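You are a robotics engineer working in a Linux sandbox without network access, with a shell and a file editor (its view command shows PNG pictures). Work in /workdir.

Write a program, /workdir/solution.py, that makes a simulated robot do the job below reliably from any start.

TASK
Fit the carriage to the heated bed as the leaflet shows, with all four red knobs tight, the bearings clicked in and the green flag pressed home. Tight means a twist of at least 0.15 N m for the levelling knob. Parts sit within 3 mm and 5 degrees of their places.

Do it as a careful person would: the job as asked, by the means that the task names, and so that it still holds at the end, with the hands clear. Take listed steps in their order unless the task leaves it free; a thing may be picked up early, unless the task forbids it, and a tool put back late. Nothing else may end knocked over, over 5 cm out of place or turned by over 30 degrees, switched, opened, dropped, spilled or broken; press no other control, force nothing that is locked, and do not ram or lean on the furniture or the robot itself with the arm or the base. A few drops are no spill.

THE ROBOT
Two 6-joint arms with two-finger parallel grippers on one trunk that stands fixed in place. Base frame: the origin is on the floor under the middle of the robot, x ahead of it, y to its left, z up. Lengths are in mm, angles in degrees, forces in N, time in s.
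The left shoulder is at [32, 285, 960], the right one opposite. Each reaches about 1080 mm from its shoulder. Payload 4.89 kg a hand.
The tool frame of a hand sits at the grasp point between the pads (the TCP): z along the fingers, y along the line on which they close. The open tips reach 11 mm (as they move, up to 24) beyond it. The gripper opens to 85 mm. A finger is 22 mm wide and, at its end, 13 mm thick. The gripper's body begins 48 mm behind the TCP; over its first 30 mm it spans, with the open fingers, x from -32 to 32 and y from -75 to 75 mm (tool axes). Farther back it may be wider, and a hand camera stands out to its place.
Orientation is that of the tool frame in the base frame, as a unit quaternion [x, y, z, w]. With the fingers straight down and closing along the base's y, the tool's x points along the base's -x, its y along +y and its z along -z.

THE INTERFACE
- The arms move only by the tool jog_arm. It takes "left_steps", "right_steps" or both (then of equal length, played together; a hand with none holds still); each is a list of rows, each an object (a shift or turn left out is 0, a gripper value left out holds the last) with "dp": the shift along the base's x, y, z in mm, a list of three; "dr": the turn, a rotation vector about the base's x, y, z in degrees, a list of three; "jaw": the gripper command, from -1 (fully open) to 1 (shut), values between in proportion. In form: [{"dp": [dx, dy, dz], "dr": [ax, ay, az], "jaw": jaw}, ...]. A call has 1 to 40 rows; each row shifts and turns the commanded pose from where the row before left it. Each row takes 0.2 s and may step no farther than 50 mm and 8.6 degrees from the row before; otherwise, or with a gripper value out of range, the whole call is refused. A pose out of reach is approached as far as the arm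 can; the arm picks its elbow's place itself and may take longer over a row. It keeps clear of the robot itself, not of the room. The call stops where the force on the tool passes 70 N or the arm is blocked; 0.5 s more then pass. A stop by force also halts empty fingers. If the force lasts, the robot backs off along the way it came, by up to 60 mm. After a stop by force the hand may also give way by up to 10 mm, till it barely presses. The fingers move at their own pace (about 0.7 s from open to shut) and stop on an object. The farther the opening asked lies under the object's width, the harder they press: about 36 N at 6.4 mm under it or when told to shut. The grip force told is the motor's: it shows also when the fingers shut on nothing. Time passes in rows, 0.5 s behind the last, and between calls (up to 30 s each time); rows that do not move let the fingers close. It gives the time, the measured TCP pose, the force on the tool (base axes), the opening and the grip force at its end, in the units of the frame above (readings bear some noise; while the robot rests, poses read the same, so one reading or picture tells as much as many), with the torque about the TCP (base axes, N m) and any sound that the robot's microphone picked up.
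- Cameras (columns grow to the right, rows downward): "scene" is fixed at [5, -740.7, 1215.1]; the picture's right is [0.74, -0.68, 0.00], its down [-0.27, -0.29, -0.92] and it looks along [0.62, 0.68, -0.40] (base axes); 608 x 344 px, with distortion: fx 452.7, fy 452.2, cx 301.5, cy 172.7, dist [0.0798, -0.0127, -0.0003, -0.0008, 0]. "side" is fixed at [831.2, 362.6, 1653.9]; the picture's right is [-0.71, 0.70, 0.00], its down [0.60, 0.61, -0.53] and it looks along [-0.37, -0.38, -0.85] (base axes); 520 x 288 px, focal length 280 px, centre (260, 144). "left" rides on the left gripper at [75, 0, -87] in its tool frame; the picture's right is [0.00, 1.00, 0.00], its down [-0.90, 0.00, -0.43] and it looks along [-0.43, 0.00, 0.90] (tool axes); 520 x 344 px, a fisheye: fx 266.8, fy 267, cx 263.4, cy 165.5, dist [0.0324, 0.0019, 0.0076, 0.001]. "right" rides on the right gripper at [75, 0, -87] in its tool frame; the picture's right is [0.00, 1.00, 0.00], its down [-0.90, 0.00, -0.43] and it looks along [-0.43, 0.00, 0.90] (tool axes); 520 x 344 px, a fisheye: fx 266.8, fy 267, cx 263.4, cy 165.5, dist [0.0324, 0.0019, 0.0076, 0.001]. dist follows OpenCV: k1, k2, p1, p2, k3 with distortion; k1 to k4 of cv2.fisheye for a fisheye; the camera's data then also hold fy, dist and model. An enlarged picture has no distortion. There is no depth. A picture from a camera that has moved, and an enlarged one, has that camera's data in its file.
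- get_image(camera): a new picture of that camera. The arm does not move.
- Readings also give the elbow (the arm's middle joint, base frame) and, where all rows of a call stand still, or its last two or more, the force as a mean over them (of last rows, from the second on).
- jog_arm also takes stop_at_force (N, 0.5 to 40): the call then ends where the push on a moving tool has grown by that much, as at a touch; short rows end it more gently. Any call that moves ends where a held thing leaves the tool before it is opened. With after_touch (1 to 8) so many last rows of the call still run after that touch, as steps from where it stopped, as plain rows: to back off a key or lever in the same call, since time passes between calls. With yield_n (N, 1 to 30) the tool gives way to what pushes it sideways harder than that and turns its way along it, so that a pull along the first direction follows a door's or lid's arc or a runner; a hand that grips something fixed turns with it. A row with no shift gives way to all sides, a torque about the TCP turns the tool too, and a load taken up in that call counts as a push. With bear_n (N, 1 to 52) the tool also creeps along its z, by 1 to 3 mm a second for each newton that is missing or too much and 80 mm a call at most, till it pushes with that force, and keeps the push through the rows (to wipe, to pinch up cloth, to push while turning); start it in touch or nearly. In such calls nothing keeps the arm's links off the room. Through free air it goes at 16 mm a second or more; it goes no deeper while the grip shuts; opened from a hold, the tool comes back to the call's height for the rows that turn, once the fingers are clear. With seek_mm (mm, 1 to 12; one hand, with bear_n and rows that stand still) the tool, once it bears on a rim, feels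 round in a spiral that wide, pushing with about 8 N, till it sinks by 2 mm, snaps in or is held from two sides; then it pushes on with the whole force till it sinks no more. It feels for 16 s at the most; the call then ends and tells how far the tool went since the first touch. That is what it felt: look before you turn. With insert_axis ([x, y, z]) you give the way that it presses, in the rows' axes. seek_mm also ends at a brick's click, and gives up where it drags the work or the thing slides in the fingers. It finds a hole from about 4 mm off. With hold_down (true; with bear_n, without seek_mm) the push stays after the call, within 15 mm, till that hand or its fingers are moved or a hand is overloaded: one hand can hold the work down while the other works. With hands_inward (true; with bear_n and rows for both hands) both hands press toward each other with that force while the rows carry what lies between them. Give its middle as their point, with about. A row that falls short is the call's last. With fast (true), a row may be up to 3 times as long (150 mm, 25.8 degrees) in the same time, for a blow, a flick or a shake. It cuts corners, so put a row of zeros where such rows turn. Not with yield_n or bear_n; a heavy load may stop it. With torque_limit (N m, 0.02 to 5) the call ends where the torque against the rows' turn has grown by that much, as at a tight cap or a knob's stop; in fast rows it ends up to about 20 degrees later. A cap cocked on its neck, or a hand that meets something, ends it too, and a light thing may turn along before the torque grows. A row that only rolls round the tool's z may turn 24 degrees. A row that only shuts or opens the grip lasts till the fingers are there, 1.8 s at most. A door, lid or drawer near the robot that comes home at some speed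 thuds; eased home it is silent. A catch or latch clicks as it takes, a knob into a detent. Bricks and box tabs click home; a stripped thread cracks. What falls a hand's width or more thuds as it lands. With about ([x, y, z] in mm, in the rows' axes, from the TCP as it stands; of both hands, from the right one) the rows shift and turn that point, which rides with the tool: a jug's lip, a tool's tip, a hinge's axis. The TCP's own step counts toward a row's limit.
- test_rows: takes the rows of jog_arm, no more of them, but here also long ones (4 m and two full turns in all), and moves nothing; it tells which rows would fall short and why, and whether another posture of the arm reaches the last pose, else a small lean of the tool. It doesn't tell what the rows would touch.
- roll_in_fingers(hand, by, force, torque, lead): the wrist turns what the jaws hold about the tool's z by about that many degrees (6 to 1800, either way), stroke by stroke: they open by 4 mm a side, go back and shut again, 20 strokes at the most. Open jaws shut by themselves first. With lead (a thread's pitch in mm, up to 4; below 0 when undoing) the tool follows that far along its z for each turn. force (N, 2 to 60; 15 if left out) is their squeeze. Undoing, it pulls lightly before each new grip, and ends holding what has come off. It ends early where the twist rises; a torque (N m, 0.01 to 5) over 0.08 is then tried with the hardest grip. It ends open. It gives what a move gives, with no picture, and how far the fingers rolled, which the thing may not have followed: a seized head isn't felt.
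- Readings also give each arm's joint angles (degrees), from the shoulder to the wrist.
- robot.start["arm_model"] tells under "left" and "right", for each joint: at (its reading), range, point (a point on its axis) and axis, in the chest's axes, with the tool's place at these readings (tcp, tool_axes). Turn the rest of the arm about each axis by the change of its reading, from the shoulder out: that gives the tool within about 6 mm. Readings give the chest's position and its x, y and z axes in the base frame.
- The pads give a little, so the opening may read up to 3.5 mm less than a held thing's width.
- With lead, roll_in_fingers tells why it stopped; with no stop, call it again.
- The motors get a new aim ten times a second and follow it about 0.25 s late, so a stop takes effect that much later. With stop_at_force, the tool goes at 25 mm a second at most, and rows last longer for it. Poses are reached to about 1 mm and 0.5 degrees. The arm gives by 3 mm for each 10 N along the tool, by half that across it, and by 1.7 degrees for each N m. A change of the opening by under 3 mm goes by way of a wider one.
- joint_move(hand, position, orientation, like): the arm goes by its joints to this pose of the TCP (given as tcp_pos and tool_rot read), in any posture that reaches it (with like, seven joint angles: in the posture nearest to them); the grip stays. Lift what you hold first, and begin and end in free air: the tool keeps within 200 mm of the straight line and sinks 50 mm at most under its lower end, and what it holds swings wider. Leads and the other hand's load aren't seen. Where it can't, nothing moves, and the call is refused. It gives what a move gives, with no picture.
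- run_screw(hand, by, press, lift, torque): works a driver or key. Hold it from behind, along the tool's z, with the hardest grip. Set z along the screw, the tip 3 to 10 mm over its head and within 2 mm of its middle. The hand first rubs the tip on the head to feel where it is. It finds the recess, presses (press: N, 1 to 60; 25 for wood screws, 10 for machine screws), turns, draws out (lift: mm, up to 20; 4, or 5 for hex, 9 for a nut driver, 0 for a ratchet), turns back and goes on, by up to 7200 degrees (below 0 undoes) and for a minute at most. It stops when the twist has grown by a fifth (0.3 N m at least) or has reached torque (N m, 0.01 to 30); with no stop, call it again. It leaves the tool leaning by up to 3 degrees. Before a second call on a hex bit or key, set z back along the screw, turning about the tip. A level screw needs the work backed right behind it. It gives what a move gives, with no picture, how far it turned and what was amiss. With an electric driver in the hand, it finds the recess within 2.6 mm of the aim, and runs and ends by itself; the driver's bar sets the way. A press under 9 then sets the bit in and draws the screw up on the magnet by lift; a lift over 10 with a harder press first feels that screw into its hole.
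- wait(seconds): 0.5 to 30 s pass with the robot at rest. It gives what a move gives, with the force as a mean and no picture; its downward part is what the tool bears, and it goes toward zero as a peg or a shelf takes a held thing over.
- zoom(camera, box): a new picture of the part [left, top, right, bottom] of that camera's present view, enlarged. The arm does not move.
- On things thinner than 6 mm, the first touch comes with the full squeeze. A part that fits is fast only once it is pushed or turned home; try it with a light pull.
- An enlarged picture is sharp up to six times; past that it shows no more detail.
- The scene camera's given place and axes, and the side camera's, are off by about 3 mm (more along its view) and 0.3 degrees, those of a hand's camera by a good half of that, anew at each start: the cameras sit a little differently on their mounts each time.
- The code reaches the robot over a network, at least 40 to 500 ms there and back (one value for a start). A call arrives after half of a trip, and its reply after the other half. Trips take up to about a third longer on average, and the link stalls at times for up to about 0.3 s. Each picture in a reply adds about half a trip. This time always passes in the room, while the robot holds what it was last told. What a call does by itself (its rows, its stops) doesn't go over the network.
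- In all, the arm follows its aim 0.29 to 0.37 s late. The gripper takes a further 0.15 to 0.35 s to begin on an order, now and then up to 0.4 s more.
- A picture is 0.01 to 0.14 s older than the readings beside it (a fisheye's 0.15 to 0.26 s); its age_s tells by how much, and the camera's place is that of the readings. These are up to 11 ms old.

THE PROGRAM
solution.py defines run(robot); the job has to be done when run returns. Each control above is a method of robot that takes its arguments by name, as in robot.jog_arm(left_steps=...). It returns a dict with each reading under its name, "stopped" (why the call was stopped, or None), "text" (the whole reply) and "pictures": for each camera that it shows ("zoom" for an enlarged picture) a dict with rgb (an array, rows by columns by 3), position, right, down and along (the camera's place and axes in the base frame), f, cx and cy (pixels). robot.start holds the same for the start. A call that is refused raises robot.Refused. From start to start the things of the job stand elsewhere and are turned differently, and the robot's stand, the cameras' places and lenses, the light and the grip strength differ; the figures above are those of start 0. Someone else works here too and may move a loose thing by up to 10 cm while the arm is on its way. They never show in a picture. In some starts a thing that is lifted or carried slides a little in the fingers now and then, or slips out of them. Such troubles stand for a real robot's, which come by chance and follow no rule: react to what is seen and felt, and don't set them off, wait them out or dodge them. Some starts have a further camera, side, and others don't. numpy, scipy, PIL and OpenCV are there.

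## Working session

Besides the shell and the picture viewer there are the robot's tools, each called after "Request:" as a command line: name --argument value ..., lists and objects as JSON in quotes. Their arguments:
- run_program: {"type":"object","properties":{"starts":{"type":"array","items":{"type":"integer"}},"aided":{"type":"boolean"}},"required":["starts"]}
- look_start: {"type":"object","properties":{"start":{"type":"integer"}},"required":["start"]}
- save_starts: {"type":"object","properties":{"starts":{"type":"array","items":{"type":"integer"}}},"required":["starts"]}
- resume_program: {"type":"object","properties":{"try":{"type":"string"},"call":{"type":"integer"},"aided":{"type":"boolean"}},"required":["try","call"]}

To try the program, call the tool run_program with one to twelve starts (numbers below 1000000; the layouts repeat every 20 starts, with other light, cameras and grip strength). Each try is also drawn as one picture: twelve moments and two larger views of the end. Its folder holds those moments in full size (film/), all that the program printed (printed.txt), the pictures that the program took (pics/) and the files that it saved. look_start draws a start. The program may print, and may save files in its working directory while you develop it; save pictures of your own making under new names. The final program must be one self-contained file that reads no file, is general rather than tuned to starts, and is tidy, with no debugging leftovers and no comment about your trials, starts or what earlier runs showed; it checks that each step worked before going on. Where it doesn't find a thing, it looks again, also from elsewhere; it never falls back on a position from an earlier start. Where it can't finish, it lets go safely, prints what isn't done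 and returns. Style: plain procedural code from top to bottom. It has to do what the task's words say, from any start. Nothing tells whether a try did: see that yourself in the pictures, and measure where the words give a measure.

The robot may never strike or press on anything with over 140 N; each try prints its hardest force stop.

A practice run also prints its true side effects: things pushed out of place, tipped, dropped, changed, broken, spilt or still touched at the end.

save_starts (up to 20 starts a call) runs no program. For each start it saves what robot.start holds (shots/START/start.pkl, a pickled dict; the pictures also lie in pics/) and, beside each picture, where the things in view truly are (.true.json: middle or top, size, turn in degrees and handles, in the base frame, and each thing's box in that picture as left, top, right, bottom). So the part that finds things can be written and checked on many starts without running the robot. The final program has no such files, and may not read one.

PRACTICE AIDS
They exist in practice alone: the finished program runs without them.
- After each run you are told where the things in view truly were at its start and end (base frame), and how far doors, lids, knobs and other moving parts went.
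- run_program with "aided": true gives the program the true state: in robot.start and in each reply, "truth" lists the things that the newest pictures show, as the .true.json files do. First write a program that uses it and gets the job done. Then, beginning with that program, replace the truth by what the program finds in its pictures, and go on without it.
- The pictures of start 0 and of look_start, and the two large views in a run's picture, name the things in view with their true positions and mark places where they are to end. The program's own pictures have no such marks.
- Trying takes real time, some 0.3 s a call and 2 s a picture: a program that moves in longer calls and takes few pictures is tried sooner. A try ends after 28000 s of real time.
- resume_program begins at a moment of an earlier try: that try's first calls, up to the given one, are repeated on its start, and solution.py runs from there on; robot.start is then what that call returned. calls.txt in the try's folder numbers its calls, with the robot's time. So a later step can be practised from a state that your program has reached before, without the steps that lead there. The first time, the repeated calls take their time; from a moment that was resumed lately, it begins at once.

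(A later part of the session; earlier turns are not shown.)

```bash
cd /workdir; cat dev/p1_geom.py dev/p2_fit.py dev/p3_robot.py
```

```text
"""Fit the carriage to the heated bed, in the order of the leaflet.

Every part has a small edge model. The models are fitted to enlarged pictures of the hand cameras:
on the bench before a grasp, in the fingers before a fit, and on the bed after it.
Lengths are in mm, angles in degrees, forces in N. Poses are 4 x 4 matrices.
"""
import functools
import itertools
import math

import cv2
import numpy as np
from numpy.linalg import inv, norm
from scipy.spatial.transform import Rotation


# ---------------------------------------------------------------- poses

def frame(at=(0, 0, 0), turn=(0, 0, 0)):
    pose = np.eye(4)
    pose[:3, :3] = cv2.Rodrigues(np.radians(np.array(turn, float)))[0]
    pose[:3, 3] = at
    return pose


def upright(x, y, z, yaw=0.0):
    return frame((x, y, z), (0, 0, yaw))


def place(pose, points):
    return np.asarray(points, float) @ pose[:3, :3].T + pose[:3, 3]


def shifted(pose, by):
    return frame(by) @ pose


def nudged(pose, step, axes):
    """The pose shifted by step[:3] and turned by step[3:] about its own origin, both along the given axes."""
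    out = frame(turn=axes @ step[3:]) @ pose
    out[:3, 3] = pose[:3, 3] + axes @ step[:3]
    return out


def turn_between(a, b):
    return np.degrees(Rotation.from_matrix(b[:3, :3] @ a[:3, :3].T).as_rotvec())


def first(pair):
    return pair[0]


def wrap(angle):
    return (angle + 180) % 360 - 180


def heading(vector):
    return math.degrees(math.atan2(vector[1], vector[0]))


# ---------------------------------------------------------------- models of the things
# An edge sample is a point and a direction. A solid is a list of planes that bound it.

def line(a, b, gap):
    a, b = np.array(a, float), np.array(b, float)
    count = max(2, round(norm(b - a) / gap))
    points = a + np.outer((np.arange(count) + 0.5) / count, b - a)
    return np.c_[points, np.tile((b - a) / norm(b - a), (count, 1))]


def outline(xs, ys, z, gap):
    corners = [(xs[0], ys[0], z), (xs[1], ys[0], z), (xs[1], ys[1], z), (xs[0], ys[1], z)]
    return np.vstack([line(corners[i - 1], corners[i], gap) for i in range(4)])


def ring(x, y, z, radius, count=16):
    a = np.linspace(0, 2 * np.pi, count, endpoint=False)
    return np.c_[x + radius * np.cos(a), y + radius * np.sin(a), z + 0 * a, -np.sin(a), np.cos(a), 0 * a]


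def model(edges=(), planes=(), bounds=(), drums=()):
    """Edge samples, at most one solid (filled up to 14 planes), two points that bound it, and its cylinders."""
    return {"edges": np.vstack([np.zeros((0, 6)), *edges]),
            "solids": np.resize(np.array(planes, float), (min(1, len(planes)), 14, 4)),
            "bounds": np.array(bounds, float).reshape(-1, 3), "drums": list(drums)}


def marks(*edges):
    return model(edges)


def box(xs, ys, zs, gap=None):
    """A box; without a gap between edge samples it only hides and obstructs."""
    xs, ys = sorted(xs), sorted(ys)
    edges = []
    if gap:
        edges += [outline(xs, ys, z, gap) for z in zs]
        edges += [line((x, y, zs[0]), (x, y, zs[1]), gap) for x in xs for y in ys if zs[1] - zs[0] > gap]
    planes = np.c_[np.vstack([np.eye(3), -np.eye(3)]), [xs[1], ys[1], zs[1], -xs[0], -ys[0], -zs[0]]]
    return model(edges, planes, list(zip(xs, ys, zs)))


def drum(x, y, zs, radius, count=0):
    """A cylinder along z, with so many edge samples on each rim."""
    a = np.arange(12) * np.pi / 6
    sides = np.c_[np.cos(a), np.sin(a), 0 * a, 0.965 * radius + x * np.cos(a) + y * np.sin(a)]
    planes = np.vstack([sides, (0, 0, 1, zs[1]), (0, 0, -1, -zs[0])])
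    bounds = [(x - radius, y - radius, zs[0]), (x + radius, y + radius, zs[1])]
    return model([ring(x, y, z, radius, count) for z in zs], planes, bounds, [(x, y, zs, radius)] if count else [])


def joined(*shapes):
    whole = {key: np.vstack([shape[key] for shape in shapes]) for key in ("edges", "solids", "bounds")}
    return {**whole, "drums": [d for shape in shapes for d in shape["drums"]],
            "bounds": np.array([whole["bounds"].min(0), whole["bounds"].max(0)])}


def cradle(x, y, z, gap):
    """The four claws and two end walls that hold a bearing."""
    claws = [box((x + 14 * a, x + 26 * a), (y + 7.85 * b, y + 10.9 * b), (z, z + 11.6), gap)
             for a in SIGNS for b in SIGNS]
    walls = [box((x + 23 * a, x + 26 * a), (y - 8, y + 8), (z, z + 6)) for a in SIGNS]
    return joined(*claws, *walls)


def spacer(height):
    ends = [ring(0, 0, z, 2.7, 12) for z in (0, height)]
    return joined(drum(0, 0, (-height / 2, height / 2), 8, 32), marks(*[e - (0, 0, height / 2, 0, 0, 0) for e in ends]))


def knob_rim(z, radius):
    """The rim of a knob has 14 lobes."""
    corners = [(r * math.cos(a), r * math.sin(a), z) for k in range(14)
               for r, share in ((radius - 1.8, 0), (radius, 0.33), (radius, 0.67))
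               for a in [2 * math.pi * (k + share) / 14]]
    return np.vstack([line(corners[i - 1], corners[i], 9) for i in range(len(corners))])


def leaflet():
    """An A3 sheet with printed frames that leans back on a prop. Its origin is the middle of its foot."""
    sheet = frame(turn=(63.5, 0, 0))
    edges = np.vstack([outline((-210, 210), (3, 297), 0, 6), outline((-199, 199), (11, 102), 0, 6),
                       line((0, 11, 0), (0, 190, 0), 4)])
    edges = edges[edges[:, 1] < 190]
    edges = np.c_[place(sheet, edges[:, :3]), place(sheet, edges[:, 3:])]
    planes = [(*sheet[:3, 2], 0), (0, 0.975, 0.222, 190), (1, 0, 0, 210), (-1, 0, 0, 210),
              (0, 0, 1, 266), (0, 0, -1, 0)]
    return model([edges], planes, [(-210, 0, 0), (210, 195, 266)])


SIGNS = (-1, 1)
STUDS = [(-78, 78), (78, 78), (78, -78), (-78, -78)]
CRADLES = [(32, 34), (-32, 34), (0, -34)]
SOCKET = (-50, -22)
STUD_TOP = 42

SHAPES = {
    "bed": joined(
        box((-100, 100), (-100, 100), (0, 6)),
        marks(*[line((-70, 99.8 * a, 6), (70, 99.8 * a, 6), 6) for a in SIGNS],
              *[line((99.8 * a, -70, 6), (99.8 * a, 70, 6), 6) for a in SIGNS],
              outline((-93, -44.8), (62.85, 98.5), 6, 2), outline((-90.57, -47.23), (65.28, 96.07), 6, 2)),
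        *[drum(x, y, (6, STUD_TOP), 2) for x, y in STUDS], drum(-57, 73, (6, 13.5), 2),
        *[box((72.1 * a, 112.4 * a), (100.8 * b, 112.4 * b), (0, 6)) for a in SIGNS for b in SIGNS],
        *[box((100.8 * a, 112.4 * a), (72.1 * b, 100.8 * b), (0, 6)) for a in SIGNS for b in SIGNS]),
    "strain relief": joined(
        box((-21, 21), (-13, 13), (0, 4), 2), box((3, 6), (-1, 13), (4, 16), 2), box((18, 21), (-1, 13), (4, 16), 2),
        marks(ring(-9, -1, 4, 2.45), ring(12, -6, 4, 2.45))),
    "short spacer": spacer(14),
    "long spacer": spacer(18),
    "carriage": joined(
        box((-65.8, 65.8), (-49.8, 49.8), (0, 4), 8),
        *[box((65.8 * a, 89.7 * a), (-88.6, 88.6), (0, 4), 8) for a in SIGNS],
        box((-17.9, 17.9), (-6.9, 6.9), (4, 21.8), 4), box((-55.2, -44.8), (-31.2, -12.8), (4, 13), 3),
        *[cradle(x, y, 4, 6) for x, y in CRADLES],
        *[box((x - 26, x + 26), (y - 10.9, y + 10.9), (4, 4.6)) for x, y in CRADLES],
        *[drum(24 * a, 0, (4, 7), 3.5) for a in SIGNS],
        marks(*[ring(x, y, 4, 2.6, 12) for x, y in STUDS],
              *[line((x - 14, y + 10.9 * b, 4.6), (x + 14, y + 10.9 * b, 4.6), 4) for x, y in CRADLES for b in SIGNS])),
    "knob": joined(
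        drum(0, 0, (-5, 5.5), 19.8),
        marks(knob_rim(5.5, 19.55), knob_rim(-5, 20), *[ring(0, 0, 5.5 * a, 2.25, 12) for a in SIGNS])),
    "bearing": joined(
        drum(0, 0, (-22, 22), 7.5, 28),
        marks(*[ring(0, 0, z * a, radius, 28) for a in SIGNS for z, radius in ((17.5, 7.5), (22.5, 6.3))])),
    "flag": joined(
        box((-2, 2), (-6, 6), (0, 9), 1.5), box((-5, 5), (-9, 9), (9, 22.5), 1.5),
        box((-1, 1), (-9, 9), (22.5, 36), 1.5)),
    "rest": joined(
        box((-145, 145), (-22, 22), (0, 6), 6), *[cradle(x, 0, 6, 6) for x in (-104, -28, 48)],
        box((114.5, 125.5), (-9.5, 9.5), (6, 15), 4)),
    "leaflet": leaflet(),
    "next workplace": box((-1200, -450), (200, 500), (0, 266)),
    "bench": box((-2000, 2000), (-2000, 2000), (-100, 0)),
}


# ---------------------------------------------------------------- fitting models to pictures

def project(picture, points):
    local = (points - picture["pose"][:3, 3]) @ picture["pose"][:3, :3]
    return picture["centre"] + picture["f"] * local[..., :2] / np.maximum(local[..., 2:], 1e-3)


def on_level(picture, pixels, z):
    """Where the rays of these pixels meet the level plane at height z."""
    flat = (np.asarray(pixels, float) - picture["centre"]) / picture["f"]
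    rays = np.concatenate([flat, np.ones_like(flat[..., :1])], -1) @ picture["pose"][:3, :3].T
    eye = picture["pose"][:3, 3]
    return eye + rays * (z - eye[2]) / rays[..., 2:]


def sample(image, pixels):
    pixels = pixels.astype(np.float32)
    return cv2.remap(image, pixels[..., 0], pixels[..., 1], cv2.INTER_LINEAR, borderMode=cv2.BORDER_REPLICATE)


def in_view(picture, pixels, border=4):
    return ((pixels > border) & (pixels < np.array(picture["rgb"].shape[1::-1]) - 1 - border)).all(-1)


def hidden(points, eye, shape, pose):
    """Which of the points the shape hides from the eye."""
    back, planes = inv(pose), shape["solids"].transpose(1, 0, 2).astype(np.float32)
    outside = planes[..., :3] @ place(back, points).T.astype(np.float32) - planes[..., 3:] + 0.08
    rate = planes[..., :3] @ place(back, eye)[:, None].astype(np.float32) - planes[..., 3:] + 0.08 - outside
    share = -outside / np.where(rate == 0, 1e-9, rate)
    return (np.where(rate < 0, share, 0).max(0, initial=0) < np.where(rate > 0, share, 1).min(0, initial=1)).any(0)


def seen_edges(shape, pose, picture, others=(), most=1000):
    """The model's edge samples that the picture can show; others are (shape, pose) pairs that may hide them."""
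    eye = picture["pose"][:3, 3]
    own_eye = place(inv(pose), eye)
    edges = [shape["edges"]]
    for x, y, zs, radius in shape["drums"]:
        towards = math.atan2(own_eye[1] - y, own_eye[0] - x)
        spread = math.acos(min(1, radius / max(1e-6, math.hypot(own_eye[0] - x, own_eye[1] - y))))
        for a in (towards - spread, towards + spread):
            foot = (x + radius * math.cos(a), y + radius * math.sin(a))
            edges.append(line((*foot, zs[0]), (*foot, zs[1]), 1.5))
    edges = np.vstack(edges)
    edges = edges[np.linspace(0, len(edges) - 1, min(most, len(edges))).astype(int)]
    points = place(pose, edges[:, :3])
    rays = edges[:, :3] - own_eye
    keep = in_view(picture, project(picture, points)) & (abs((rays * edges[:, 3:]).sum(1)) < 0.98 * norm(rays, axis=1))
    for other in [(shape, pose), picture["hand"], *others]:
        keep[keep] = ~hidden(points[keep], eye, *other)
    return edges[keep]


def edge_pixels(picture, pose, edges):
    """Pixel and unit normal of each edge sample."""
    pixels = project(picture, place(pose, edges[:, :3]))
    along = project(picture, place(pose, edges[:, :3] + 0.2 * edges[:, 3:])) - pixels
    along /= norm(along, axis=1, keepdims=True) + 1e-9
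    return pixels, along[:, ::-1] * (-1, 1)


def pixels_per_mm(picture, point):
    return picture["f"] / max(20.0, (point - picture["pose"][:3, 3]) @ picture["pose"][:3, 2])


def match_edges(picture, pose, edges, reach):
    """For each sample the picture's best edge within reach (pixels) along its normal, and whether there is one."""
    pixels, normals = edge_pixels(picture, pose, edges)
    steps = np.arange(-math.ceil(reach) - 1, math.ceil(reach) + 1.01, 0.5)
    across = pixels[:, None] + steps[:, None] * normals[:, None]
    profile = sum(sample(picture["tone"], across + k * normals[:, None, ::-1] * (1, -1)) for k in (-2, 0, 2)) / 3
    slope = norm(profile[:, 2:] - profile[:, :-2], axis=2)
    inner = slope[:, 1:-1]
    peaks = inner * (inner >= slope[:, 2:]) * (inner > slope[:, :-2])
    best = (np.sqrt(peaks) * np.exp(-0.5 * (steps[2:-2] / (0.8 * reach)) ** 2)).argmax(1)
    before, top, after = (slope[np.arange(len(edges)), best + k] for k in range(3))
    offset = steps[best + 2] + 0.25 * (before - after) / np.minimum(before - 2 * top + after, -1e-6)
    return pixels + offset[:, None] * normals, normals, peaks[np.arange(len(edges)), best] > 0.03


def robust_step(errors, give, drawn, width):
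    """Solve for the unknowns of errors(unknowns); each has a prior of spread give, already drawn by so much."""
    count = len(give)
    start = errors(np.zeros(count))
    slopes = np.stack([(errors(0.01 * unit) - start) / 0.01 for unit in np.eye(count)], 1)
    step = np.zeros(count)
    for _ in range(6):
        weights = 4 / (1 + ((start + slopes @ step) / width) ** 2) ** 2
        step = np.linalg.solve(slopes.T @ (weights[:, None] * slopes) + np.diag(1 / give ** 2),
                               -slopes.T @ (weights * start) - drawn / give ** 2)
    return step


def fit(shape, pose, pictures, give, axes=np.eye(3), others=(), reaches=(0.8, 0.5, 0.4)):
    """Refine a pose, and tell the share of edges found. give is how freely it may shift and turn along the axes."""
    give = np.array(give, float)
    drawn = np.zeros(6)
    for reach in reaches:
        found, total = [], 0
        for picture in pictures:
            edges = seen_edges(shape, pose, picture, others)
            total += len(edges)
            if len(edges):
                scale = pixels_per_mm(picture, place(pose, edges[:, :3].mean(0)))
                unit = max(scale, 4.0)
                pixels, normals, good = match_edges(picture, pose, edges, reach * unit)
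                found.append((picture, edges[good, :3], pixels[good], normals[good] / unit))
        if sum(len(item[1]) for item in found) < 12:
            return pose, 0.0

        def errors(step):
            moved = nudged(pose, step, axes)
            return np.concatenate([((project(p, place(moved, points)) - pixels) * normals).sum(1)
                                   for p, points, pixels, normals in found])

        step = robust_step(errors, give, drawn, reach / 2)
        share = (abs(errors(step)) < 0.3).sum() / total
        pose, drawn = nudged(pose, step, axes), drawn + step
    return pose, share


def edge_maps(picture, shrink, widen):
    """How clearly an edge with each of 12 normals passes near each pixel of the shrunken picture."""
    if (shrink, widen) not in picture["maps"]:
        tone = cv2.resize(picture["tone"], None, fx=1 / shrink, fy=1 / shrink, interpolation=cv2.INTER_AREA)
        gx, gy = (cv2.Sobel(tone, cv2.CV_32F, *order, scale=0.125) for order in ((1, 0), (0, 1)))
        slopes = [norm(gx * math.cos(a) + gy * math.sin(a), axis=2) for a in np.arange(12) * np.pi / 12]
        clear = [cv2.dilate(np.maximum(slopes[k] - 1.5 * slopes[k - 6], 0), np.ones((widen, widen))) for k in range(12)]
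        picture["maps"][shrink, widen] = np.pad(np.stack([c / (c + 0.05) for c in clear]), ((0, 0), (1, 1), (1, 1)))
    return picture["maps"][shrink, widen]


def edge_scores(shape, pose, picture, shifts, grain, others):
    """How clearly the picture shows the shape's edges at the pose, for each of the shifts."""
    edges = seen_edges(shape, pose, picture, others, 120)
    if len(edges) < 12:
        return np.zeros(len(shifts))
    scale = pixels_per_mm(picture, pose[:3, 3])
    shrink = max(1, round(0.6 * scale))
    maps = edge_maps(picture, shrink, 1 + 2 * int(grain * scale / shrink / 2))
    normals = edge_pixels(picture, pose, edges)[1]
    layer = np.rint(np.arctan2(normals[:, 1], normals[:, 0]) * 12 / np.pi).astype(np.int32) % 12
    local = place(inv(picture["pose"]) @ pose, edges[:, :3]).astype(np.float32)
    shifts = (shifts @ picture["pose"][:3, :3]).astype(np.float32)
    zoom = np.float32(picture["f"] / shrink) / np.maximum(local[:, 2] + shifts[:, 2:], 1)
    column, row = (((local[:, k] + shifts[:, k:k + 1]) * zoom + np.float32((picture["centre"][k] + 0.5) / shrink + 1))
                   .clip(0, maps.shape[2 - k] - 1).astype(np.int32) for k in (0, 1))
    return maps.take((layer * maps.shape[1] + row) * maps.shape[2] + column).mean(1)


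def search(shape, poses, pictures, radii, grain=0.7, axes=np.eye(3), others=()):
    """Try the poses, each shifted by up to radii along the axes. Returns (score, pose) pairs, the best first."""
    steps = [grain * np.arange(-int(radius / grain), int(radius / grain) + 1) for radius in radii]
    shifts = np.stack(np.meshgrid(*steps), -1).reshape(-1, 3) @ axes.T
    results = []
    for pose in poses:
        scores = np.mean([edge_scores(shape, pose, picture, shifts, grain, others) for picture in pictures], 0)
        results.append((float(scores.max()), shifted(pose, shifts[scores.argmax()]) if scores.any() else pose))
    return sorted(results, key=lambda result: -result[0])


def best_pose(shape, poses, picture, radii, grain, axes=np.eye(3), others=()):
    return search(shape, poses, [picture], radii, grain, axes, others)[0][1]


# ---------------------------------------------------------------- the robot

HANDS = ("left", "right")
FINGERS_DOWN = frame(turn=(0, 180, 0))
CAMERA_TILT = 25.5
CAMERA = frame((75, 0, -87), (0, -CAMERA_TILT, 0)) @ frame(turn=(0, 0, 90))

now = {}      # the newest readings
aim = {}      # the commanded pose of each hand
bias = {}     # how far each hand camera's readings are shifted and turned in the base's axes
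mount = {}    # the correction of each hand camera's place on its hand
lens = {}     # each hand camera's own data
arm = {}      # each arm's model
offset = {}   # the correction of each arm's readings, so that both see the bed at the same place
things = []   # what stands in its place or has been fitted: kind and pose
parts = []    # the loose parts that were seen: kind, pose and score
misses = []   # the kinds and places of parts that a closer look did not confirm
sounds = []   # what was heard


def note(reply):
    now.update({key: value for key, value in reply.items() if key != "pictures"})
    sounds.extend(line for line in reply["text"].splitlines() if line.startswith("heard"))
    return reply


def tool(hand):
    turn = np.degrees(Rotation.from_quat(now[hand + "_tool_rot"]).as_rotvec())
    return offset[hand] @ frame(now[hand + "_tcp_pos"], turn)


def opening(hand):
    return now[hand + "_grip_width"]


def tip_length(width):
    """How far the fingertips reach beyond the TCP at this opening."""
    return float(np.interp(width, (0, 21, 32, 42, 53, 64, 75, 85), (24.2, 24, 23.3, 22.2, 20.3, 17.7, 14.5, 11)))


def fingers(width):
    tip = tip_length(width)
    return joined(*[box((-11, 11), (a * width / 2, a * (width / 2 + 13)), (tip - 60, tip)) for a in SIGNS],
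                  box((-32, 32), (-75, 75), (-78, -48)))


def shoulder(hand):
    return np.add(now["chest position"], arm[hand]["point"][0])


def azimuth(hand, point):
    """The heading of the arm's plane when its wrist stands over the point."""
    reach = (point - shoulder(hand))[:2]
    aside = math.degrees(math.asin(min(1, 134 / norm(reach))))
    return heading(reach) + (aside if hand == "left" else -aside)


def tool_yaw(pose):
    level = frame(turn=lean_of(pose))[:3, :3].T @ pose[:3, :3]
    return heading(-level[:, 0])


def lean_of(pose):
    """The turn that tips a tool pointing straight down to the direction of this one."""
    x, y, z = pose[:3, 2]
    return np.array([y, -x, 0]) * math.degrees(math.atan2(math.hypot(x, y), -z)) / max(math.hypot(x, y), 1e-9)


def pointing(at, yaw, lean=(0, 0, 0)):
    return frame(at, lean) @ upright(0, 0, 0, yaw) @ FINGERS_DOWN


def wrist_turn(hand, pose):
    return wrap(tool_yaw(pose) - azimuth(hand, place(pose, (0, 0, -242))))


def wrist_joints(hand, pose):
    """The level direction in which the arm points, and the middles of its first two wrist joints."""
    wrist = place(pose, (0, 0, -242))
    outward, across = upright(0, 0, 0, azimuth(hand, wrist))[:3, :2].T
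    link = np.cross(across, pose[:3, 2])
    second = wrist + 100 * link / norm(link)
    return outward, np.array([second + (127 if hand == "left" else -127) * across, second])


def stretch(hand, pose):
    """How far the elbow has to span, from the shoulder to the wrist, for this tool pose."""
    outward, joints = wrist_joints(hand, pose)
    span = joints[0] - shoulder(hand)
    return math.copysign(math.hypot(span @ outward, span[2]), span @ outward)


def body_gap(hand, pose):
    """How near the hand and its wrist come to the robot's platform, to their own shoulder and to the parked arm."""
    joints, own, side = wrist_joints(hand, pose)[1], shoulder(hand), 1 if hand == "left" else -1
    on_hand = [(0, 0, -242), (0, 0, -170), (0, 45, -70), (0, -45, -70), (75, 0, -100), (0, 0, -10)]
    points = np.vstack([joints, place(pose, on_hand)])
    other = own * (1, -1, 1)
    parked = other + (120, 69 * side, 0)
    gaps = [np.maximum(points[:, 0] - 154, points[:, 2] - 796)]
    for start, link, radius in ((own, np.array([0, 0, -200]), 80), (own, 1.09 * (joints[1] - joints[0]), 78),
                                (other, parked - other, 87), (parked, np.array([-94, 161 * side, 384]), 78)):
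        along = np.clip((points - start) @ link / (link @ link), 0, 1)
        gaps.append(norm(points - start - np.outer(along, link), axis=1) - radius)
    return (np.min(gaps, 0) - (82, 54, 49, 45, 42, 42, 26, 41)).min()


def reach_left(hand, pose):
    """How far the pose is from the limits of the arm; below 0 beyond them."""
    span = stretch(hand, pose)
    return min(810 - span, span - 120, 164 - abs(wrist_turn(hand, pose)), body_gap(hand, pose) - 8)


def poses_between(hand, start, end, pace):
    """The poses of a straight move, pace mm apart at most, that turns the wrist the way that its range allows."""
    yaw, lean = tool_yaw(start), lean_of(start)
    shift, tip, turn = end[:3, 3] - start[:3, 3], lean_of(end) - lean, wrap(tool_yaw(end) - yaw)
    turn += 360 * round((wrist_turn(hand, end) - wrist_turn(hand, start) - turn) / 360)
    count = max(1, math.ceil(norm(shift) / pace), math.ceil(math.hypot(turn, norm(tip)) / 7.5))
    return [pointing(start[:3, 3] + s * shift, yaw + s * turn, lean + s * tip) for s in np.linspace(0, 1, count + 1)]


def jog(robot, hand, rows, **options):
    """Play the rows. Returns why they were stopped, if they were."""
    for done in range(0, len(rows), 40):
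        reply = note(robot.jog_arm(**{hand + "_steps": rows[done:done + 40]}, **options))
        if reply["stopped"]:
            aim[hand] = tool(hand)
            return reply["stopped"]
    return None


def move(robot, hand, *poses, pace=45.0, **options):
    """Go straight from pose to pose and come to rest. Returns why the move was stopped, if it was."""
    rows = []
    for pose in poses:
        path = poses_between(hand, aim[hand], pose, pace)
        for a, b in zip(path, path[1:]):
            rows.append({"dp": (b[:3, 3] - a[:3, 3]).tolist(), "dr": turn_between(a, b).tolist()})
        rows.append({})
        aim[hand] = pose
    return jog(robot, hand, rows + [{}], **options)


def set_opening(robot, hand, width):
    jog(robot, hand, [{"jaw": float(np.clip(1 - width / 42.5, -1, 1))}, {}, {}])


def settle(robot, hand, goal, within=0.35):
    """The arm lands a little off each time: correct it till it stands at the goal."""
    for _ in range(7):
        off, turned = goal[:3, 3] - tool(hand)[:3, 3], turn_between(tool(hand), goal)
        if norm(off[:2]) < within and abs(off[2]) < 3 * within and norm(turned) < 0.7 * within:
            break
        move(robot, hand, nudged(aim[hand], 0.7 * np.r_[off, turned], np.eye(3)))


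def take_picture(robot, hand, point, half):
    """An enlarged picture that shows at least half mm on each side of the point."""
    x, y, z = place(inv(tool(hand) @ CAMERA), point)
    own = lens[hand]
    off_axis = math.atan2(math.hypot(x, y), z)
    size = max(30.0, own["f"] * math.atan2(half, norm((x, y, z))))
    middle = np.array([own["cx"], own["cy"]]) + own["f"] * off_axis * np.array([x, y]) / max(1e-6, math.hypot(x, y))
    limit = np.array(own["rgb"].shape[1::-1])
    middle = middle.clip(20, limit - 20)
    corners = np.r_[(middle - size).clip(0), np.minimum(middle + size, limit)]
    zoom = note(robot.zoom(camera=hand, box=[int(c) for c in corners]))["pictures"]["zoom"]
    pose = frame(zoom["position"])
    pose[:3, :3] = Rotation.from_matrix(np.c_[zoom["right"], zoom["down"], zoom["along"]]).as_matrix()
    rgb = np.asarray(zoom["rgb"], np.float32)
    return {"rgb": rgb, "tone": np.log(cv2.GaussianBlur(rgb, (0, 0), 1.0) + 25), "maps": {},
            "pose": offset[hand] @ nudged(pose, -bias[hand], np.eye(3)) @ mount[hand],
            "f": zoom["f"], "centre": np.array([zoom["cx"], zoom["cy"]]), "hand": (fingers(opening(hand)), tool(hand))}


def viewing(point, distance, yaw, lean=(0, 0, 0), above_axis=10.0):
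    """A tool pose from which the hand camera sees the point, so many degrees above its axis."""
    pose = pointing((0, 0, 0), yaw, lean)
    a = math.radians(CAMERA_TILT - above_axis)
    return shifted(pose, point - place(pose, CAMERA[:3, 3] + distance * np.array([-math.sin(a), 0, math.cos(a)])))


def remove_bias(hand, pictures):
    """The camera rides rigidly on the hand: what doesn't turn with the hand is an error of its readings."""
    slopes, gaps = [0.2 * np.eye(6)[3:]], [np.zeros((3, 2))]
    for picture in pictures:
        at, camera = picture["hand"][1], picture["pose"]
        slopes.append(np.c_[at[:3, :3], np.eye(3)])
        gaps.append(np.c_[(camera - at @ CAMERA)[:3, 3], turn_between(at @ CAMERA, camera)])
    error = np.linalg.lstsq(np.vstack(slopes), np.vstack(gaps), rcond=None)[0][3:].T.ravel()
    bias[hand] = bias[hand] + error
    for picture in pictures:
        picture["pose"] = nudged(picture["pose"], -error, np.eye(3))


def fit_camera(hand, bed, pictures):
    """Fit the bed and the hand camera's place on its mount together. Returns the bed and the share of edges found."""
    give = np.array([5, 5, 10, 0.15, 0.15, 3, 1.5, 1.5, 3, 0.13, 0.13, 0.13])
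    drawn = np.zeros(12)
    seen_at = [best_pose(SHAPES["bed"], [bed], p, (10, 10, 0), 1.0, p["pose"][:3, :3]) for p in pictures]
    seen_at = [fit(SHAPES["bed"], pose, [picture], (5, 5, 10, 0.01, 0.01, 2), reaches=(0.8, 0.6, 0.4))[0]
               for pose, picture in zip(seen_at, pictures)]
    for reach, width in ((0.5, 10), (0.8, 0.4), (0.5, 0.25), (0.4, 0.2)):
        found, total = [], 0
        for pose, picture in zip(seen_at, pictures):
            edges = seen_edges(SHAPES["bed"], pose, picture)
            if len(edges):
                unit = max(4.0, pixels_per_mm(picture, place(pose, edges[:, :3].mean(0))))
                pixels, normals, good = match_edges(picture, pose, edges, reach * unit)
                found.append((picture, edges[good, :3], pixels[good], normals[good] / unit))
                total += len(edges)

        def errors(step):
            moved, tweak = nudged(bed, step[:6], np.eye(3)), frame(step[6:9], step[9:])
            return np.concatenate([
                ((project({**p, "pose": p["pose"] @ tweak}, place(moved, points)) - pixels) * normals).sum(1)
                for p, points, pixels, normals in found])

        step = robust_step(errors, give, drawn, width)
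        share = (abs(errors(step)) < 0.3).sum() / total
        bed, drawn, tweak = nudged(bed, step[:6], np.eye(3)), drawn + step, frame(step[6:9], step[9:])
        mount[hand], seen_at = mount[hand] @ tweak, [bed] * len(pictures)
        for picture in pictures:
            picture["pose"] = picture["pose"] @ tweak
    return bed, share
```

```bash
cd /workdir; cat dev/p4_find.py dev/p5_move.py
```

```text
# ---------------------------------------------------------------- finding things in a picture

HUES = {"red": (-12, 13), "orange": (14, 33), "yellow": (34, 62), "green": (80, 140), "blue": (195, 235)}
STANDING, LYING, ON_EDGE, UPSIDE_DOWN = (frame(turn=turn) for turn in ((0, 0, 0), (0, 90, 0), (90, 0, 0), (180, 0, 0)))

ROUND = ("knob", "long spacer", "short spacer", "bearing")
ON_BENCH = (2, 2, 0.01, 0.01, 0.01, 5)

# colour, how much of the part shows it, the spread of its spot, and the ways it rests with their turning periods
LOOKS = {
    "carriage": ("orange", 0.1, 30, [(STANDING, 360)]),
    "knob": ("red", 0.8, 10, [(STANDING, 360 / 14), (LYING, 360), (UPSIDE_DOWN, 360 / 14)]),
    "strain relief": ("orange", 0.8, 9, [(STANDING, 360)]),
    "long spacer": ("yellow", 0.7, 5, [(STANDING, 1), (LYING, 180)]),
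    "flag": ("green", 0.8, 6, [(STANDING, 180), (LYING, 360), (ON_EDGE, 360)]),
    "short spacer": ("grey", 0.9, 5, [(STANDING, 1), (LYING, 180)]),
    "bearing": ("grey", 0.9, 6, [(LYING, 180)]),
}


def colour_mask(picture, colour):
    if colour not in picture["maps"]:
        smooth = cv2.GaussianBlur(picture["rgb"], (0, 0), 1)
        hue, strength, brightness = cv2.split(cv2.cvtColor(smooth, cv2.COLOR_RGB2HSV))
        vivid = (strength > 0.3) & (brightness > 10) if colour == "green" else (strength > 0.45) & (brightness > 35)
        low, high = HUES.get(colour, (0, 0))
        picture["maps"][colour] = ~vivid if colour == "grey" else vivid & ((hue - low) % 360 < high - low)
    return picture["maps"][colour]


def spots(picture, colour, spread, level):
    """The points of the level where the colour gathers; grey things show by differing from what surrounds them."""
    scale = picture["f"] / (picture["pose"][2, 3] - level)
    mask = colour_mask(picture, colour)
    if colour == "grey":
        grey = picture["rgb"].mean(2).astype(np.uint8)
        around = cv2.medianBlur(grey, min(255, 2 * int(20 * scale) + 1)) + 10.0
        colourless = cv2.erode(mask.astype(np.uint8), np.ones((2 * int(5 * scale) + 1,) * 2)) > 0
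        mask = colourless & (abs(np.log((grey + 10.0) / around)) > 0.18)
    shrink = spread * scale / 3
    small = cv2.resize(mask.astype(np.float32), None, fx=1 / shrink, fy=1 / shrink, interpolation=cv2.INTER_AREA)
    heat = cv2.GaussianBlur(small, (0, 0), 3)
    peaks = (heat >= cv2.dilate(heat, np.ones((13, 13)))) & (heat > (0.3 if spread < 20 else 0.15))
    middles = cv2.connectedComponentsWithStats(peaks.astype(np.uint8))[3][1:]
    return on_level(picture, (middles + 0.5) * shrink - 0.5, level)


def edge_points(kind, pose):
    return place(pose, SHAPES[kind]["edges"][:, :3])


def colour_share(picture, kind, pose):
    """How well the part's outline agrees with where the picture shows its colour, from 0 to 1."""
    colour, share = LOOKS[kind][:2]
    pixels = project(picture, edge_points(kind, pose))
    low, high = pixels.min(0), pixels.max(0)
    steps = np.linspace(-0.15, 1.15, 32)
    pixels = low + (high - low) * np.stack(np.meshgrid(steps, steps), -1).reshape(-1, 2)
    pixels = pixels[in_view(picture, pixels)]
    eye, beyond = picture["pose"][:3, 3], on_level(picture, pixels, pose[2, 3] - 50)
    free = ~hidden(beyond, eye, *picture["hand"])
    inside = hidden(beyond, eye, SHAPES[kind], pose)[free]
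    coloured = colour_mask(picture, colour)[tuple(pixels[free, ::-1].astype(int).T)]
    spilt = 0 if colour == "grey" else (coloured & ~inside).sum()
    return min(1.0, (coloured & inside).sum() / max(1, inside.sum() + spilt) / share)


def middle_of(kind, pose):
    return place(pose, SHAPES[kind]["bounds"].mean(0))


def radius_of(kind):
    return norm(SHAPES[kind]["edges"][:, :3] - middle_of(kind, STANDING), axis=1).max()


def at_rest(kind, way, point, yaw=0.0):
    """The pose of the part when it rests this way on the point."""
    foot = edge_points(kind, way)[:, 2].min()
    return upright(*point, yaw) @ shifted(way, -np.r_[middle_of(kind, way)[:2], foot])


def bearing_tones(picture, pose, along, across):
    """The brightness on a grid over the bearing and its surroundings, as the camera faces it."""
    facing = pose @ upright(0, 0, 0, heading(place(inv(pose), picture["pose"][:3, 3])))
    points = [[(math.sqrt(max(0, 7.5 ** 2 - y * y)), y, z) for y in across] for z in along]
    return sample(picture["tone"], project(picture, place(facing, points))).mean(2)


def stripe_share(picture, pose):
    """A bearing shows even stripes along its axis that stop at both ends; the brightest outshines its surroundings."""
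    along, across = np.linspace(-15, 15, 7), np.linspace(-6.75, 6.75, 13)
    body, ends = bearing_tones(picture, pose, along, across), bearing_tones(picture, pose, (-27, -20, 20, 27), across)
    uneven, beside = body.std(0).mean(), bearing_tones(picture, pose, along, (-11, 11)).mean(0).max()
    stripes = (abs(np.diff(body.mean(0))).sum() - 3 * uneven) / 0.5
    stop = min((ends[0] - ends[1]).std(), (ends[2] - ends[3]).std()) / (uneven + 0.05)
    shine = 0.7 + (body.mean(0).max() - beside) / 0.3
    return float(np.clip((stripes, stop, shine), (0, 0.1, 0.4), 1).prod())


def pattern_share(picture, kind, pose):
    """How well the part's face agrees, from 0 to 1.

    A short spacer shows a plain ring round its hole, a knob a brass nut on top only.
    """
    towards = place(inv(pose), picture["pose"][:3, 3])
    if kind == "bearing":
        return stripe_share(picture, pose)
    if kind == "knob" and abs(towards[2]) > 0.25 * norm(towards):
        points = np.array([ring(0, 0, math.copysign(5.5, towards[2]), radius)[:, :3] for radius in (2, 3, 4, 5)])
        red, green, blue = sample(picture["rgb"], project(picture, place(pose, points))).T
        brass = ((green - blue) > 0.33 * red + 3).mean() > 0.08
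        return 1.0 if brass == (towards[2] > 0) else 0.5
    if kind == "short spacer" and abs(towards[2]) > 0.7 * norm(towards):
        points = np.array([ring(0, 0, math.copysign(7, towards[2]), radius)[:, :3] for radius in (1, 5.4)])
        hole, face = sample(picture["tone"], project(picture, place(pose, points))).mean(2)
        return float(np.clip((face.mean() - hole.mean()) / 0.4, 0, 1) * np.clip(1.5 - face.std() / 0.08, 0, 1))
    return 0.5 if kind == "short spacer" else 1.0


def likeness(picture, kind, pose):
    return colour_share(picture, kind, pose) * pattern_share(picture, kind, pose)


def agreement(pictures, kind, pose, give):
    """Fit the part to the pictures. Returns how well it agrees with them, from 0 to 1, and its pose."""
    pose, share = fit(SHAPES[kind], pose, pictures, give, reaches=(1.2, 0.7, 0.4))
    if len(pictures) > 1:
        stiff = (0.3, 0.3, 0.01, 0.01, 0.01, 0.01)
        share = np.mean([fit(SHAPES[kind], pose, [picture], stiff, reaches=(0.6, 0.4))[1] for picture in pictures])
    shown = in_view(pictures[0], project(pictures[0], edge_points(kind, pose))).mean()
    return share * shown * np.mean([likeness(picture, kind, pose) for picture in pictures]), pose


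def resting_matches(picture, kind, point, reach, grain):
    """For each way that the part may rest near the point, its best match as a (score, pose) pair."""
    for way, period in LOOKS[kind][3]:
        radius = norm(edge_points(kind, at_rest(kind, way, point))[:, :2] - point[:2], axis=1).max()
        count = math.ceil(period / math.degrees(2 * grain / radius))
        poses = [at_rest(kind, way, point, period * k / count) for k in range(count)]
        matches = search(SHAPES[kind], poses, [picture], (reach, reach, 0), grain)[:4]
        yield max(((score * likeness(picture, kind, pose), pose) for score, pose in matches), key=first)


def top_of(kind, pose):
    return edge_points(kind, pose)[:, 2].max()


def sticks_in(kind, pose):
    """Whether the part would stick in the bench, the bed or the bearing rest at this pose."""
    points = edge_points(kind, pose)
    for thing in things:
        if thing["kind"] in ("bench", "bed", "rest"):
            planes = SHAPES[thing["kind"]]["solids"]
            gaps = (planes[..., :3] @ place(inv(thing["pose"]), points).T - planes[..., 3:]).max(1).min(0)
            if (gaps < -1.5).mean() > 0.02:
                return True
    return False


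def raised_match(pictures, kind, resting, steep=False):
    """The best match of a part that may lie or lean on something; resting is how it looks in the first picture."""
    middle, eye = middle_of(kind, resting), pictures[0]["pose"][:3, 3]
    axes = [resting[:3, k] for k in range(2 if kind in ROUND else 3) if abs(resting[2, k]) < 0.5]
    step = min(11.0, 300 / radius_of(kind))
    turns = [np.zeros(3)] + [step * k * axis for axis in axes for k in (-2, -1, 1, 2)]
    if steep:
        grid = itertools.product(np.arange(-3, 4) * 1.3 * step, repeat=len(axes))
        turns = [np.dot(tilts, axes) for tilts in grid if norm(tilts) < 4.2 * step]
    poses = [frame(middle + (eye - middle) * lift / (eye[2] - middle[2]), turn) @ shifted(resting, -middle)
             for lift in (0, 3, 6, 9, 13, 18, 23, 28, 33) for turn in turns]
    poses = [pose for pose in poses if not sticks_in(kind, pose)]
    starts = search(SHAPES[kind], poses, pictures, (7, 7, 0) if steep else (3, 3, 0), 1.4 if steep else 1.0)[:4]
    if steep:
        nudges = np.array(list(itertools.product([0], [0], *[(-1, 0, 1)] * 4))) * (0, 0, 2.5, 0.6 * step, 0.6 * step, 9)
        groups = [[nudged(pose, nudge, pose[:3, :3]) for nudge in nudges] for _, pose in starts]
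        starts = [search(SHAPES[kind], poses, pictures, (3, 3, 0), 1.0)[0] for poses in groups]
    return max((agreement(pictures, kind, pose, (2, 2, 3, 5, 5, 5)) for _, pose in starts), key=first)


# ---------------------------------------------------------------- moving among the things

COUNTS = {"carriage": 1, "knob": 4, "strain relief": 1, "long spacer": 3, "flag": 1, "short spacer": 1, "bearing": 3}


def known(kind):
    return [thing for thing in things if thing["kind"] == kind]


def likely(kind):
    """The most likely loose parts of this kind, as many as are still to be fitted."""
    ranked = sorted((part for part in parts if part["kind"] == kind), key=lambda part: -part["score"])
    return ranked[:COUNTS[kind] - len(known(kind))]


def shapes_of(chosen, but=None):
    return [(SHAPES[thing["kind"]], thing["pose"]) for thing in chosen if thing is not but]


def obstacles(but=None):
    return shapes_of(sum(map(likely, COUNTS), things), but)


@functools.cache
def hand_balls(width):
    """Balls (x, y, z, radius) in the tool frame that stand for the hand at this opening."""
    tip = tip_length(width)
    balls = [(x, a * (width / 2 + y), tip - back, 0) for a in SIGNS
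             for back, half, thick in ((0, 11, 13), (9, 11, 13), (18, 11, 15), (27, 13, 20), (36, 13, 25), (48, 19, 30))
             for x in np.linspace(-half, half, 7) for y in np.linspace(0, thick, 4)]
    balls += [(x, y, z, 8) for x in (-32, 0, 32) for y in np.linspace(-67, 67, 7) for z in (-56, -75)]
    return np.array(balls + [(0, 0, z, 50) for z in (-120, -160, -200)] + [(75, 0, -100, 35), (0, 0, -242, 70)])


def clearance(hand, pose, width, others, load=None):
    """How near the hand, its wrist and its load come to the others, up to 25 mm. A gap over a top counts fourfold."""
    balls = hand_balls(round(width))
    points = [place(pose, balls[:, :3]), wrist_joints(hand, pose)[1]]
    if load:
        points.append(place(pose @ load["held"], SHAPES[load["kind"]]["edges"][::3, :3]))
    points = np.vstack(points)
    radii = np.r_[balls[:, 3], 65, 65, np.zeros(len(points) - len(balls) - 2)]
    least = 25.0
    for shape, other in others:
        local = (points - other[:3, 3]) @ other[:3, :3]
        near = np.maximum(shape["bounds"][0] - local, local - shape["bounds"][1]).max(1) - radii < least
        if near.any():
            planes = shape["solids"].transpose(1, 0, 2)
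            weights = np.where(planes[..., :3] @ other[2, :3] > 0.95, 4, 1)[..., None]
            gaps = (planes[..., :3] @ local[near].T - planes[..., 3:] - radii[near]) * weights
            least = min(least, gaps.max(0).min())
    return least


def travel(robot, hand, goal, load=None):
    """Go up, across and down to the goal, as low as the things allow. Returns why the move was stopped, if it was."""
    start = aim[hand] = tool(hand)
    others = obstacles() + [(SHAPES["bench"], shifted(bench["pose"], (0, 0, 25))) for bench in known("bench")]
    best = (math.inf, [])
    for rise, detour in itertools.product((0, 15, 30, 50, 80, 120, 170, 230, 290, 360), (0, 150)):
        height = min(start[2, 3], goal[2, 3]) + rise
        way = [shifted(pose, (0, 0, max(0, height - pose[2, 3]))) for pose in (start, goal)]
        if detour:
            path = poses_between(hand, *way, 20)
            halfway = path[len(path) // 2]
            way.insert(1, shifted(halfway, (detour * np.sign(550 - halfway[0, 3]), 0, 0)))
        poses = [pose for a, b in zip(way, way[1:]) for pose in poses_between(hand, a, b, 20)]
        gaps = [clearance(hand, shifted(pose, (0, 0, -5)), opening(hand), others, load) for pose in poses]
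        beyond = sum(max(0, -5 - reach_left(hand, pose)) for pose in poses)
        best = min(best, (sum(max(0, 12 - gap) for gap in gaps) + 0.1 * beyond, way), key=first)
        if best[0] == 0:
            break
    return move(robot, hand, *best[1], goal)


def rest_pose(hand):
    return pointing((330, 620 if hand == "left" else -620, 1090), 0)


def use(robot, hand):
    """Take the other hand out of this one's way."""
    for other in HANDS:
        if other != hand and norm(aim[other][:3, 3] - rest_pose(other)[:3, 3]) > 20:
            travel(robot, other, rest_pose(other))


def usable(hand, pose):
    return reach_left(hand, pose) > 0 and clearance(hand, shifted(pose, (0, 0, -15)), 85, obstacles()) > 20


def look_from(robot, hand, pose, point, half):
    """Take a picture of the point from this pose, with the fingers open. None if the hand doesn't get there."""
    use(robot, hand)
    if travel(robot, hand, pose):
        return None
    if opening(hand) < 80:
        set_opening(robot, hand, 85)
    return take_picture(robot, hand, point, half)


def look_down(robot, hands, point, height, half, yaws=(0, 90, -90, 180), slants=(0,)):
    """Take pictures of the point at these slants from above. The hands lean as little as their reach allows."""
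    tips = [upright(0, 0, 0, way)[:3, 0] * size for size in range(8, 49, 8) for way in range(0, 360, 45)]
    for tip, hand, yaw in itertools.product([np.zeros(3)] + tips, hands, yaws):
        across, distance = upright(0, 0, 0, yaw)[:3, 1], height / math.cos(math.radians(min(30, norm(tip))))
        poses = [viewing(point, distance, yaw, tip + (12 - slant / 2) * across, 13.5 - slant / 2) for slant in slants]
        if all(usable(hand, pose) for pose in poses):
            pictures = [look_from(robot, hand, pose, point, half) for pose in poses]
            return pictures if None not in pictures else []
    return []


# ---------------------------------------------------------------- the survey

BENCH_GUESS = 740.0


def bed_yaws():
    return [heading(known("bed")[0]["pose"][:3, 1]) + turn for turn in (0, 90, -90, 180)]


def hands_for(point):
    return HANDS if point[1] > -100 else HANDS[::-1]


def bed_in(picture):
    """The bed's pose, from two opposite blue corner blocks and the orange outline; None if it isn't there."""
    eye, poses = picture["pose"][:3, 3], []
    for a, b in itertools.combinations(spots(picture, "blue", 10, BENCH_GUESS), 2):
        ratio = 287 / norm(a - b)
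        if 0.85 < ratio < 1.15:
            middle = eye + ratio * ((a + b) / 2 - eye) - (0, 0, 6)
            orange = cv2.blur(colour_mask(picture, "orange").astype(np.float32), (9, 9))
            marked = outline((-92, -46), (64, 97), 6, 2)[None, :, :3]
            pose = max((upright(*middle, heading(b - a) + 45 + 90 * k) for k in range(4)),
                       key=lambda pose: sample(orange, project(picture, place(pose, marked))).mean())
            poses += [pose @ upright(0, 0, 0, turn) for turn in (-1.5, 0, 1.5)]
    if poses:
        pose = best_pose(SHAPES["bed"], poses, picture, (9, 9, 18), 1.5, picture["pose"][:3, :3])
        pose, share = fit(SHAPES["bed"], pose, [picture], (5, 5, 10, 0.01, 0.01, 3), reaches=(1.0, 0.6, 0.4))
        if share > 0.6:
            return pose
    return None


def find_bed(robot):
    for x, y in ((500, 50), (500, -150), (550, 300), (350, 0), (700, 0)):
        point = np.array([x, y, BENCH_GUESS])
        for bed in map(bed_in, look_down(robot, hands_for(point), point, 500, 330)):
            if bed is not None:
                things.extend({"kind": kind, "pose": bed} for kind in ("bench", "next workplace", "bed"))
                return True
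    return False


def find_fixture(picture, kind, x):
    """The pose of the leaflet or the bearing rest, if the picture shows it near this x of the bed."""
    bed, shape = known("bed")[0]["pose"], SHAPES[kind]
    at, radii = ((x, 260, 0), (200, 90, 0)) if kind == "leaflet" else ((x - 50, 180, 0), (200, 70, 0))
    poses = [bed @ upright(*at, yaw) for yaw in np.arange(-21, 22, 1.5)]
    pose = best_pose(shape, poses, picture, radii, 4, bed[:3, :3])
    poses = [pose @ upright(0, 0, 0, yaw) for yaw in (-1, -0.5, 0, 0.5, 1)]
    pose = best_pose(shape, poses, picture, (12, 5, 0), 1.3, bed[:3, :3])
    pose, share = fit(shape, pose, [picture], ON_BENCH, reaches=(0.6, 0.4))
    return pose if share > 0.5 else None


def find_fixtures(robot, missing):
    """The leaflet and the bearing rest stand behind the bed; the hands have to keep clear of them."""
    for x in (0, -200, 200):
        point = place(known("bed")[0]["pose"], (x, 230, 0))
        pictures = look_down(robot, hands_for(point), point, 520, 340, bed_yaws()) if missing else []
        for picture, kind in itertools.product(pictures, missing):
            pose = find_fixture(picture, kind, x)
            if pose is not None:
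                things[:] = [thing for thing in things if thing["kind"] != kind] + [{"kind": kind, "pose": pose}]
                missing.remove(kind)


def calibrate(robot, hand):
    """Look at the bed from several sides, to learn where it is for this hand and how the camera sits on its mount."""
    bed = known("bed")[0]["pose"]
    middle, corner = place(bed, (0, 0, 6)), place(bed, (-69, 80, 6))
    yaw = azimuth(hand, middle)
    across = upright(0, 0, 0, yaw)[:3, 1]
    pictures = []
    for point, distance, turn, tip, above_axis, half in ((middle, 300, 0, -10, 15, 125), (middle, 300, 80, 0, 15, 125),
                                                         (corner, 190, 80, 0, 0, 42), (corner, 190, -80, 0, 0, 42),
                                                         (corner, 190, 0, 0, 0, 42), (corner, 210, 0, 25, 5, 42)):
        pose = viewing(point, distance, yaw + turn, -tip * across, above_axis)
        picture = usable(hand, pose) and look_from(robot, hand, pose, point, half)
        if picture:
            pictures.append(picture)
    if len(pictures) < 3:
        return None
    remove_bias(hand, pictures)
    bed, share = fit_camera(hand, bed, pictures)
    return bed if share > 0.8 else None


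def ground_under(picture, point):
    """Where a part that shows at this point rests: on the fitted carriage if that is behind it, else on the bench."""
    pixel, level = project(picture, point), known("bench")[0]["pose"][2, 3]
    for carriage in known("carriage"):
        if hidden(on_level(picture, [pixel], level), picture["pose"][:3, 3], SHAPES["carriage"], carriage["pose"])[0]:
            level = carriage["pose"][2, 3] + 4
    return np.r_[on_level(picture, pixel, level + 8)[:2], level]


def is_fitted(picture, kind, pose):
    """Whether what the picture shows at this pose is a part of this kind that is already in its place."""
    beyond = on_level(picture, [project(picture, middle_of(kind, pose))], BENCH_GUESS - 20)
    return any(hidden(beyond, picture["pose"][:3, 3], SHAPES[kind], thing["pose"])[0] for thing in known(kind))


def note_part(picture, kind, point):
    """Match a part of this kind near the point, and note it unless a better match is known there."""
    ground, reach = ground_under(picture, point), 20 if kind in ("bearing", "carriage") else 8
    score, pose = max(resting_matches(picture, kind, ground, reach, max(1.5, radius_of(kind) / 35)), key=first)
    telltale = LOOKS[kind][0] in ("red", "yellow", "green")
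    if score < (0.02 if telltale else 0.12) or is_fitted(picture, kind, pose):
        return
    share, pose = agreement([picture], kind, pose, ON_BENCH)
    middle = middle_of(kind, pose)
    score = max(score * share / max(0.01, likeness(picture, kind, pose)), 0.15 * telltale)
    score *= 0.4 ** sum(miss == kind and norm(at - middle[:2]) < 12 for miss, at in misses)
    if kind == "bearing" and abs(place(inv(known("bed")[0]["pose"]), middle)[:2]).max() < 100:
        score *= 0.5
    rivals = [part for part in parts
              if part["kind"] == kind and norm(middle_of(kind, part["pose"]) - middle) < max(14, 0.6 * radius_of(kind))]
    if score > max([0.05] + [part["score"] for part in rivals]):
        forget(*rivals)
        parts.append({"kind": kind, "pose": pose, "score": score})


def take_stock(picture):
    """Replace what is known of the loose parts in this picture by what it shows."""
    bed, eye = known("bed")[0]["pose"], picture["pose"][:3, 3]
    forget(*[part for part in parts
             if in_view(picture, project(picture, edge_points(part["kind"], part["pose"])), 20).all()])
    for kind in (kind for kind in COUNTS if len(known(kind)) < COUNTS[kind]):
        colour, _, spread, _ = LOOKS[kind]
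        points = spots(picture, colour, spread, bed[2, 3] + 8)
        points = points[(abs(place(inv(bed), points)[:, :2] - (-40, 170)) < (440, 350)).all(1)]
        for shape, pose in [picture["hand"]] + shapes_of(known("leaflet") + known(kind)):
            points = points[~hidden(points, eye, shape, pose)]
        for point in points:
            note_part(picture, kind, point)


def forget(*gone):
    parts[:] = [part for part in parts if not any(part is other for other in gone)]


def look_at(robot, point, height=400):
    for picture in look_down(robot, hands_for(point), point, height, 0.44 * height, bed_yaws()):
        take_stock(picture)


def bench_points(shift=0):
    return [place(known("bed")[0]["pose"], (x + shift, y + shift, 0))
            for x, y in ((-270, -30), (-270, 220), (0, 220), (0, -30), (270, -30), (270, 220))]


def look_for(robot, kind, near):
    """Look the bench over, beginning near the point, till a part of this kind is known."""
    for shift, height in ((0, 400), (50, 330), (-50, 360)):
        for point in sorted(bench_points(shift), key=lambda point: norm(point - near)):
            if any(part["score"] > (0.1 if shift else 0.14) for part in likely(kind)):
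                return
            look_at(robot, point, height)


def locate(part, pictures):
    """Measure a part in a picture from aside and one from above. False if it isn't there."""
    kind, matches = part["kind"], []
    ground = ground_under(pictures[0], middle_of(kind, part["pose"]))
    grain = max(1.0, radius_of(kind) / 50)
    restings = [pose for score, pose in resting_matches(pictures[0], kind, ground, 16, grain) if score > 0.03]
    for resting in restings:
        raised = raised_match(pictures, kind, resting)
        level = np.r_[(raised[1] - resting)[:3, 3], turn_between(resting, raised[1])] * (1, 1, 0, 0, 0, 1)
        flats = [agreement(pictures, kind, nudged(resting, step, np.eye(3)), ON_BENCH) for step in (0 * level, level)]
        flat = max(((share * (0.6 if sticks_in(kind, pose) else 1), pose) for share, pose in flats), key=first)
        higher = top_of(kind, raised[1]) - top_of(kind, resting) > 2.5
        matches.append(raised if higher and raised[0] > flat[0] + 0.08 else flat)
    if all(share < 0.55 for share, _ in matches):
        steep = [raised_match(pictures, kind, resting, steep=True) for resting in restings]
        matches += [(share - 0.1, pose) for share, pose in steep]
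    share, pose = max(matches, key=first, default=(0, None))
    if share < 0.3 or any(is_fitted(picture, kind, pose) for picture in pictures):
        return False
    part["pose"] = pose
    return True


def free_spot(part):
    """The nearest point of the bench with room all round for the part and the fingers."""
    bed, room = known("bed")[0]["pose"], radius_of(part["kind"]) + 32
    points = [place(bed, (x, y, 0)) for x in range(-320, 301, 20) for y in range(-70, 171, 20)]
    for point in sorted(points, key=lambda point: norm(point - part["pose"][:3, 3])):
        probes = point + np.vstack([ring(0, 0, 2, radius, 24)[:, :3] for radius in np.arange(0, room, 8.0)])
        if not any(hidden(probes, point + (0, 0, 2000), *other).any() for other in obstacles(part)):
            return point
    return np.r_[middle_of(part["kind"], part["pose"])[:2], bed[2, 3]]
```

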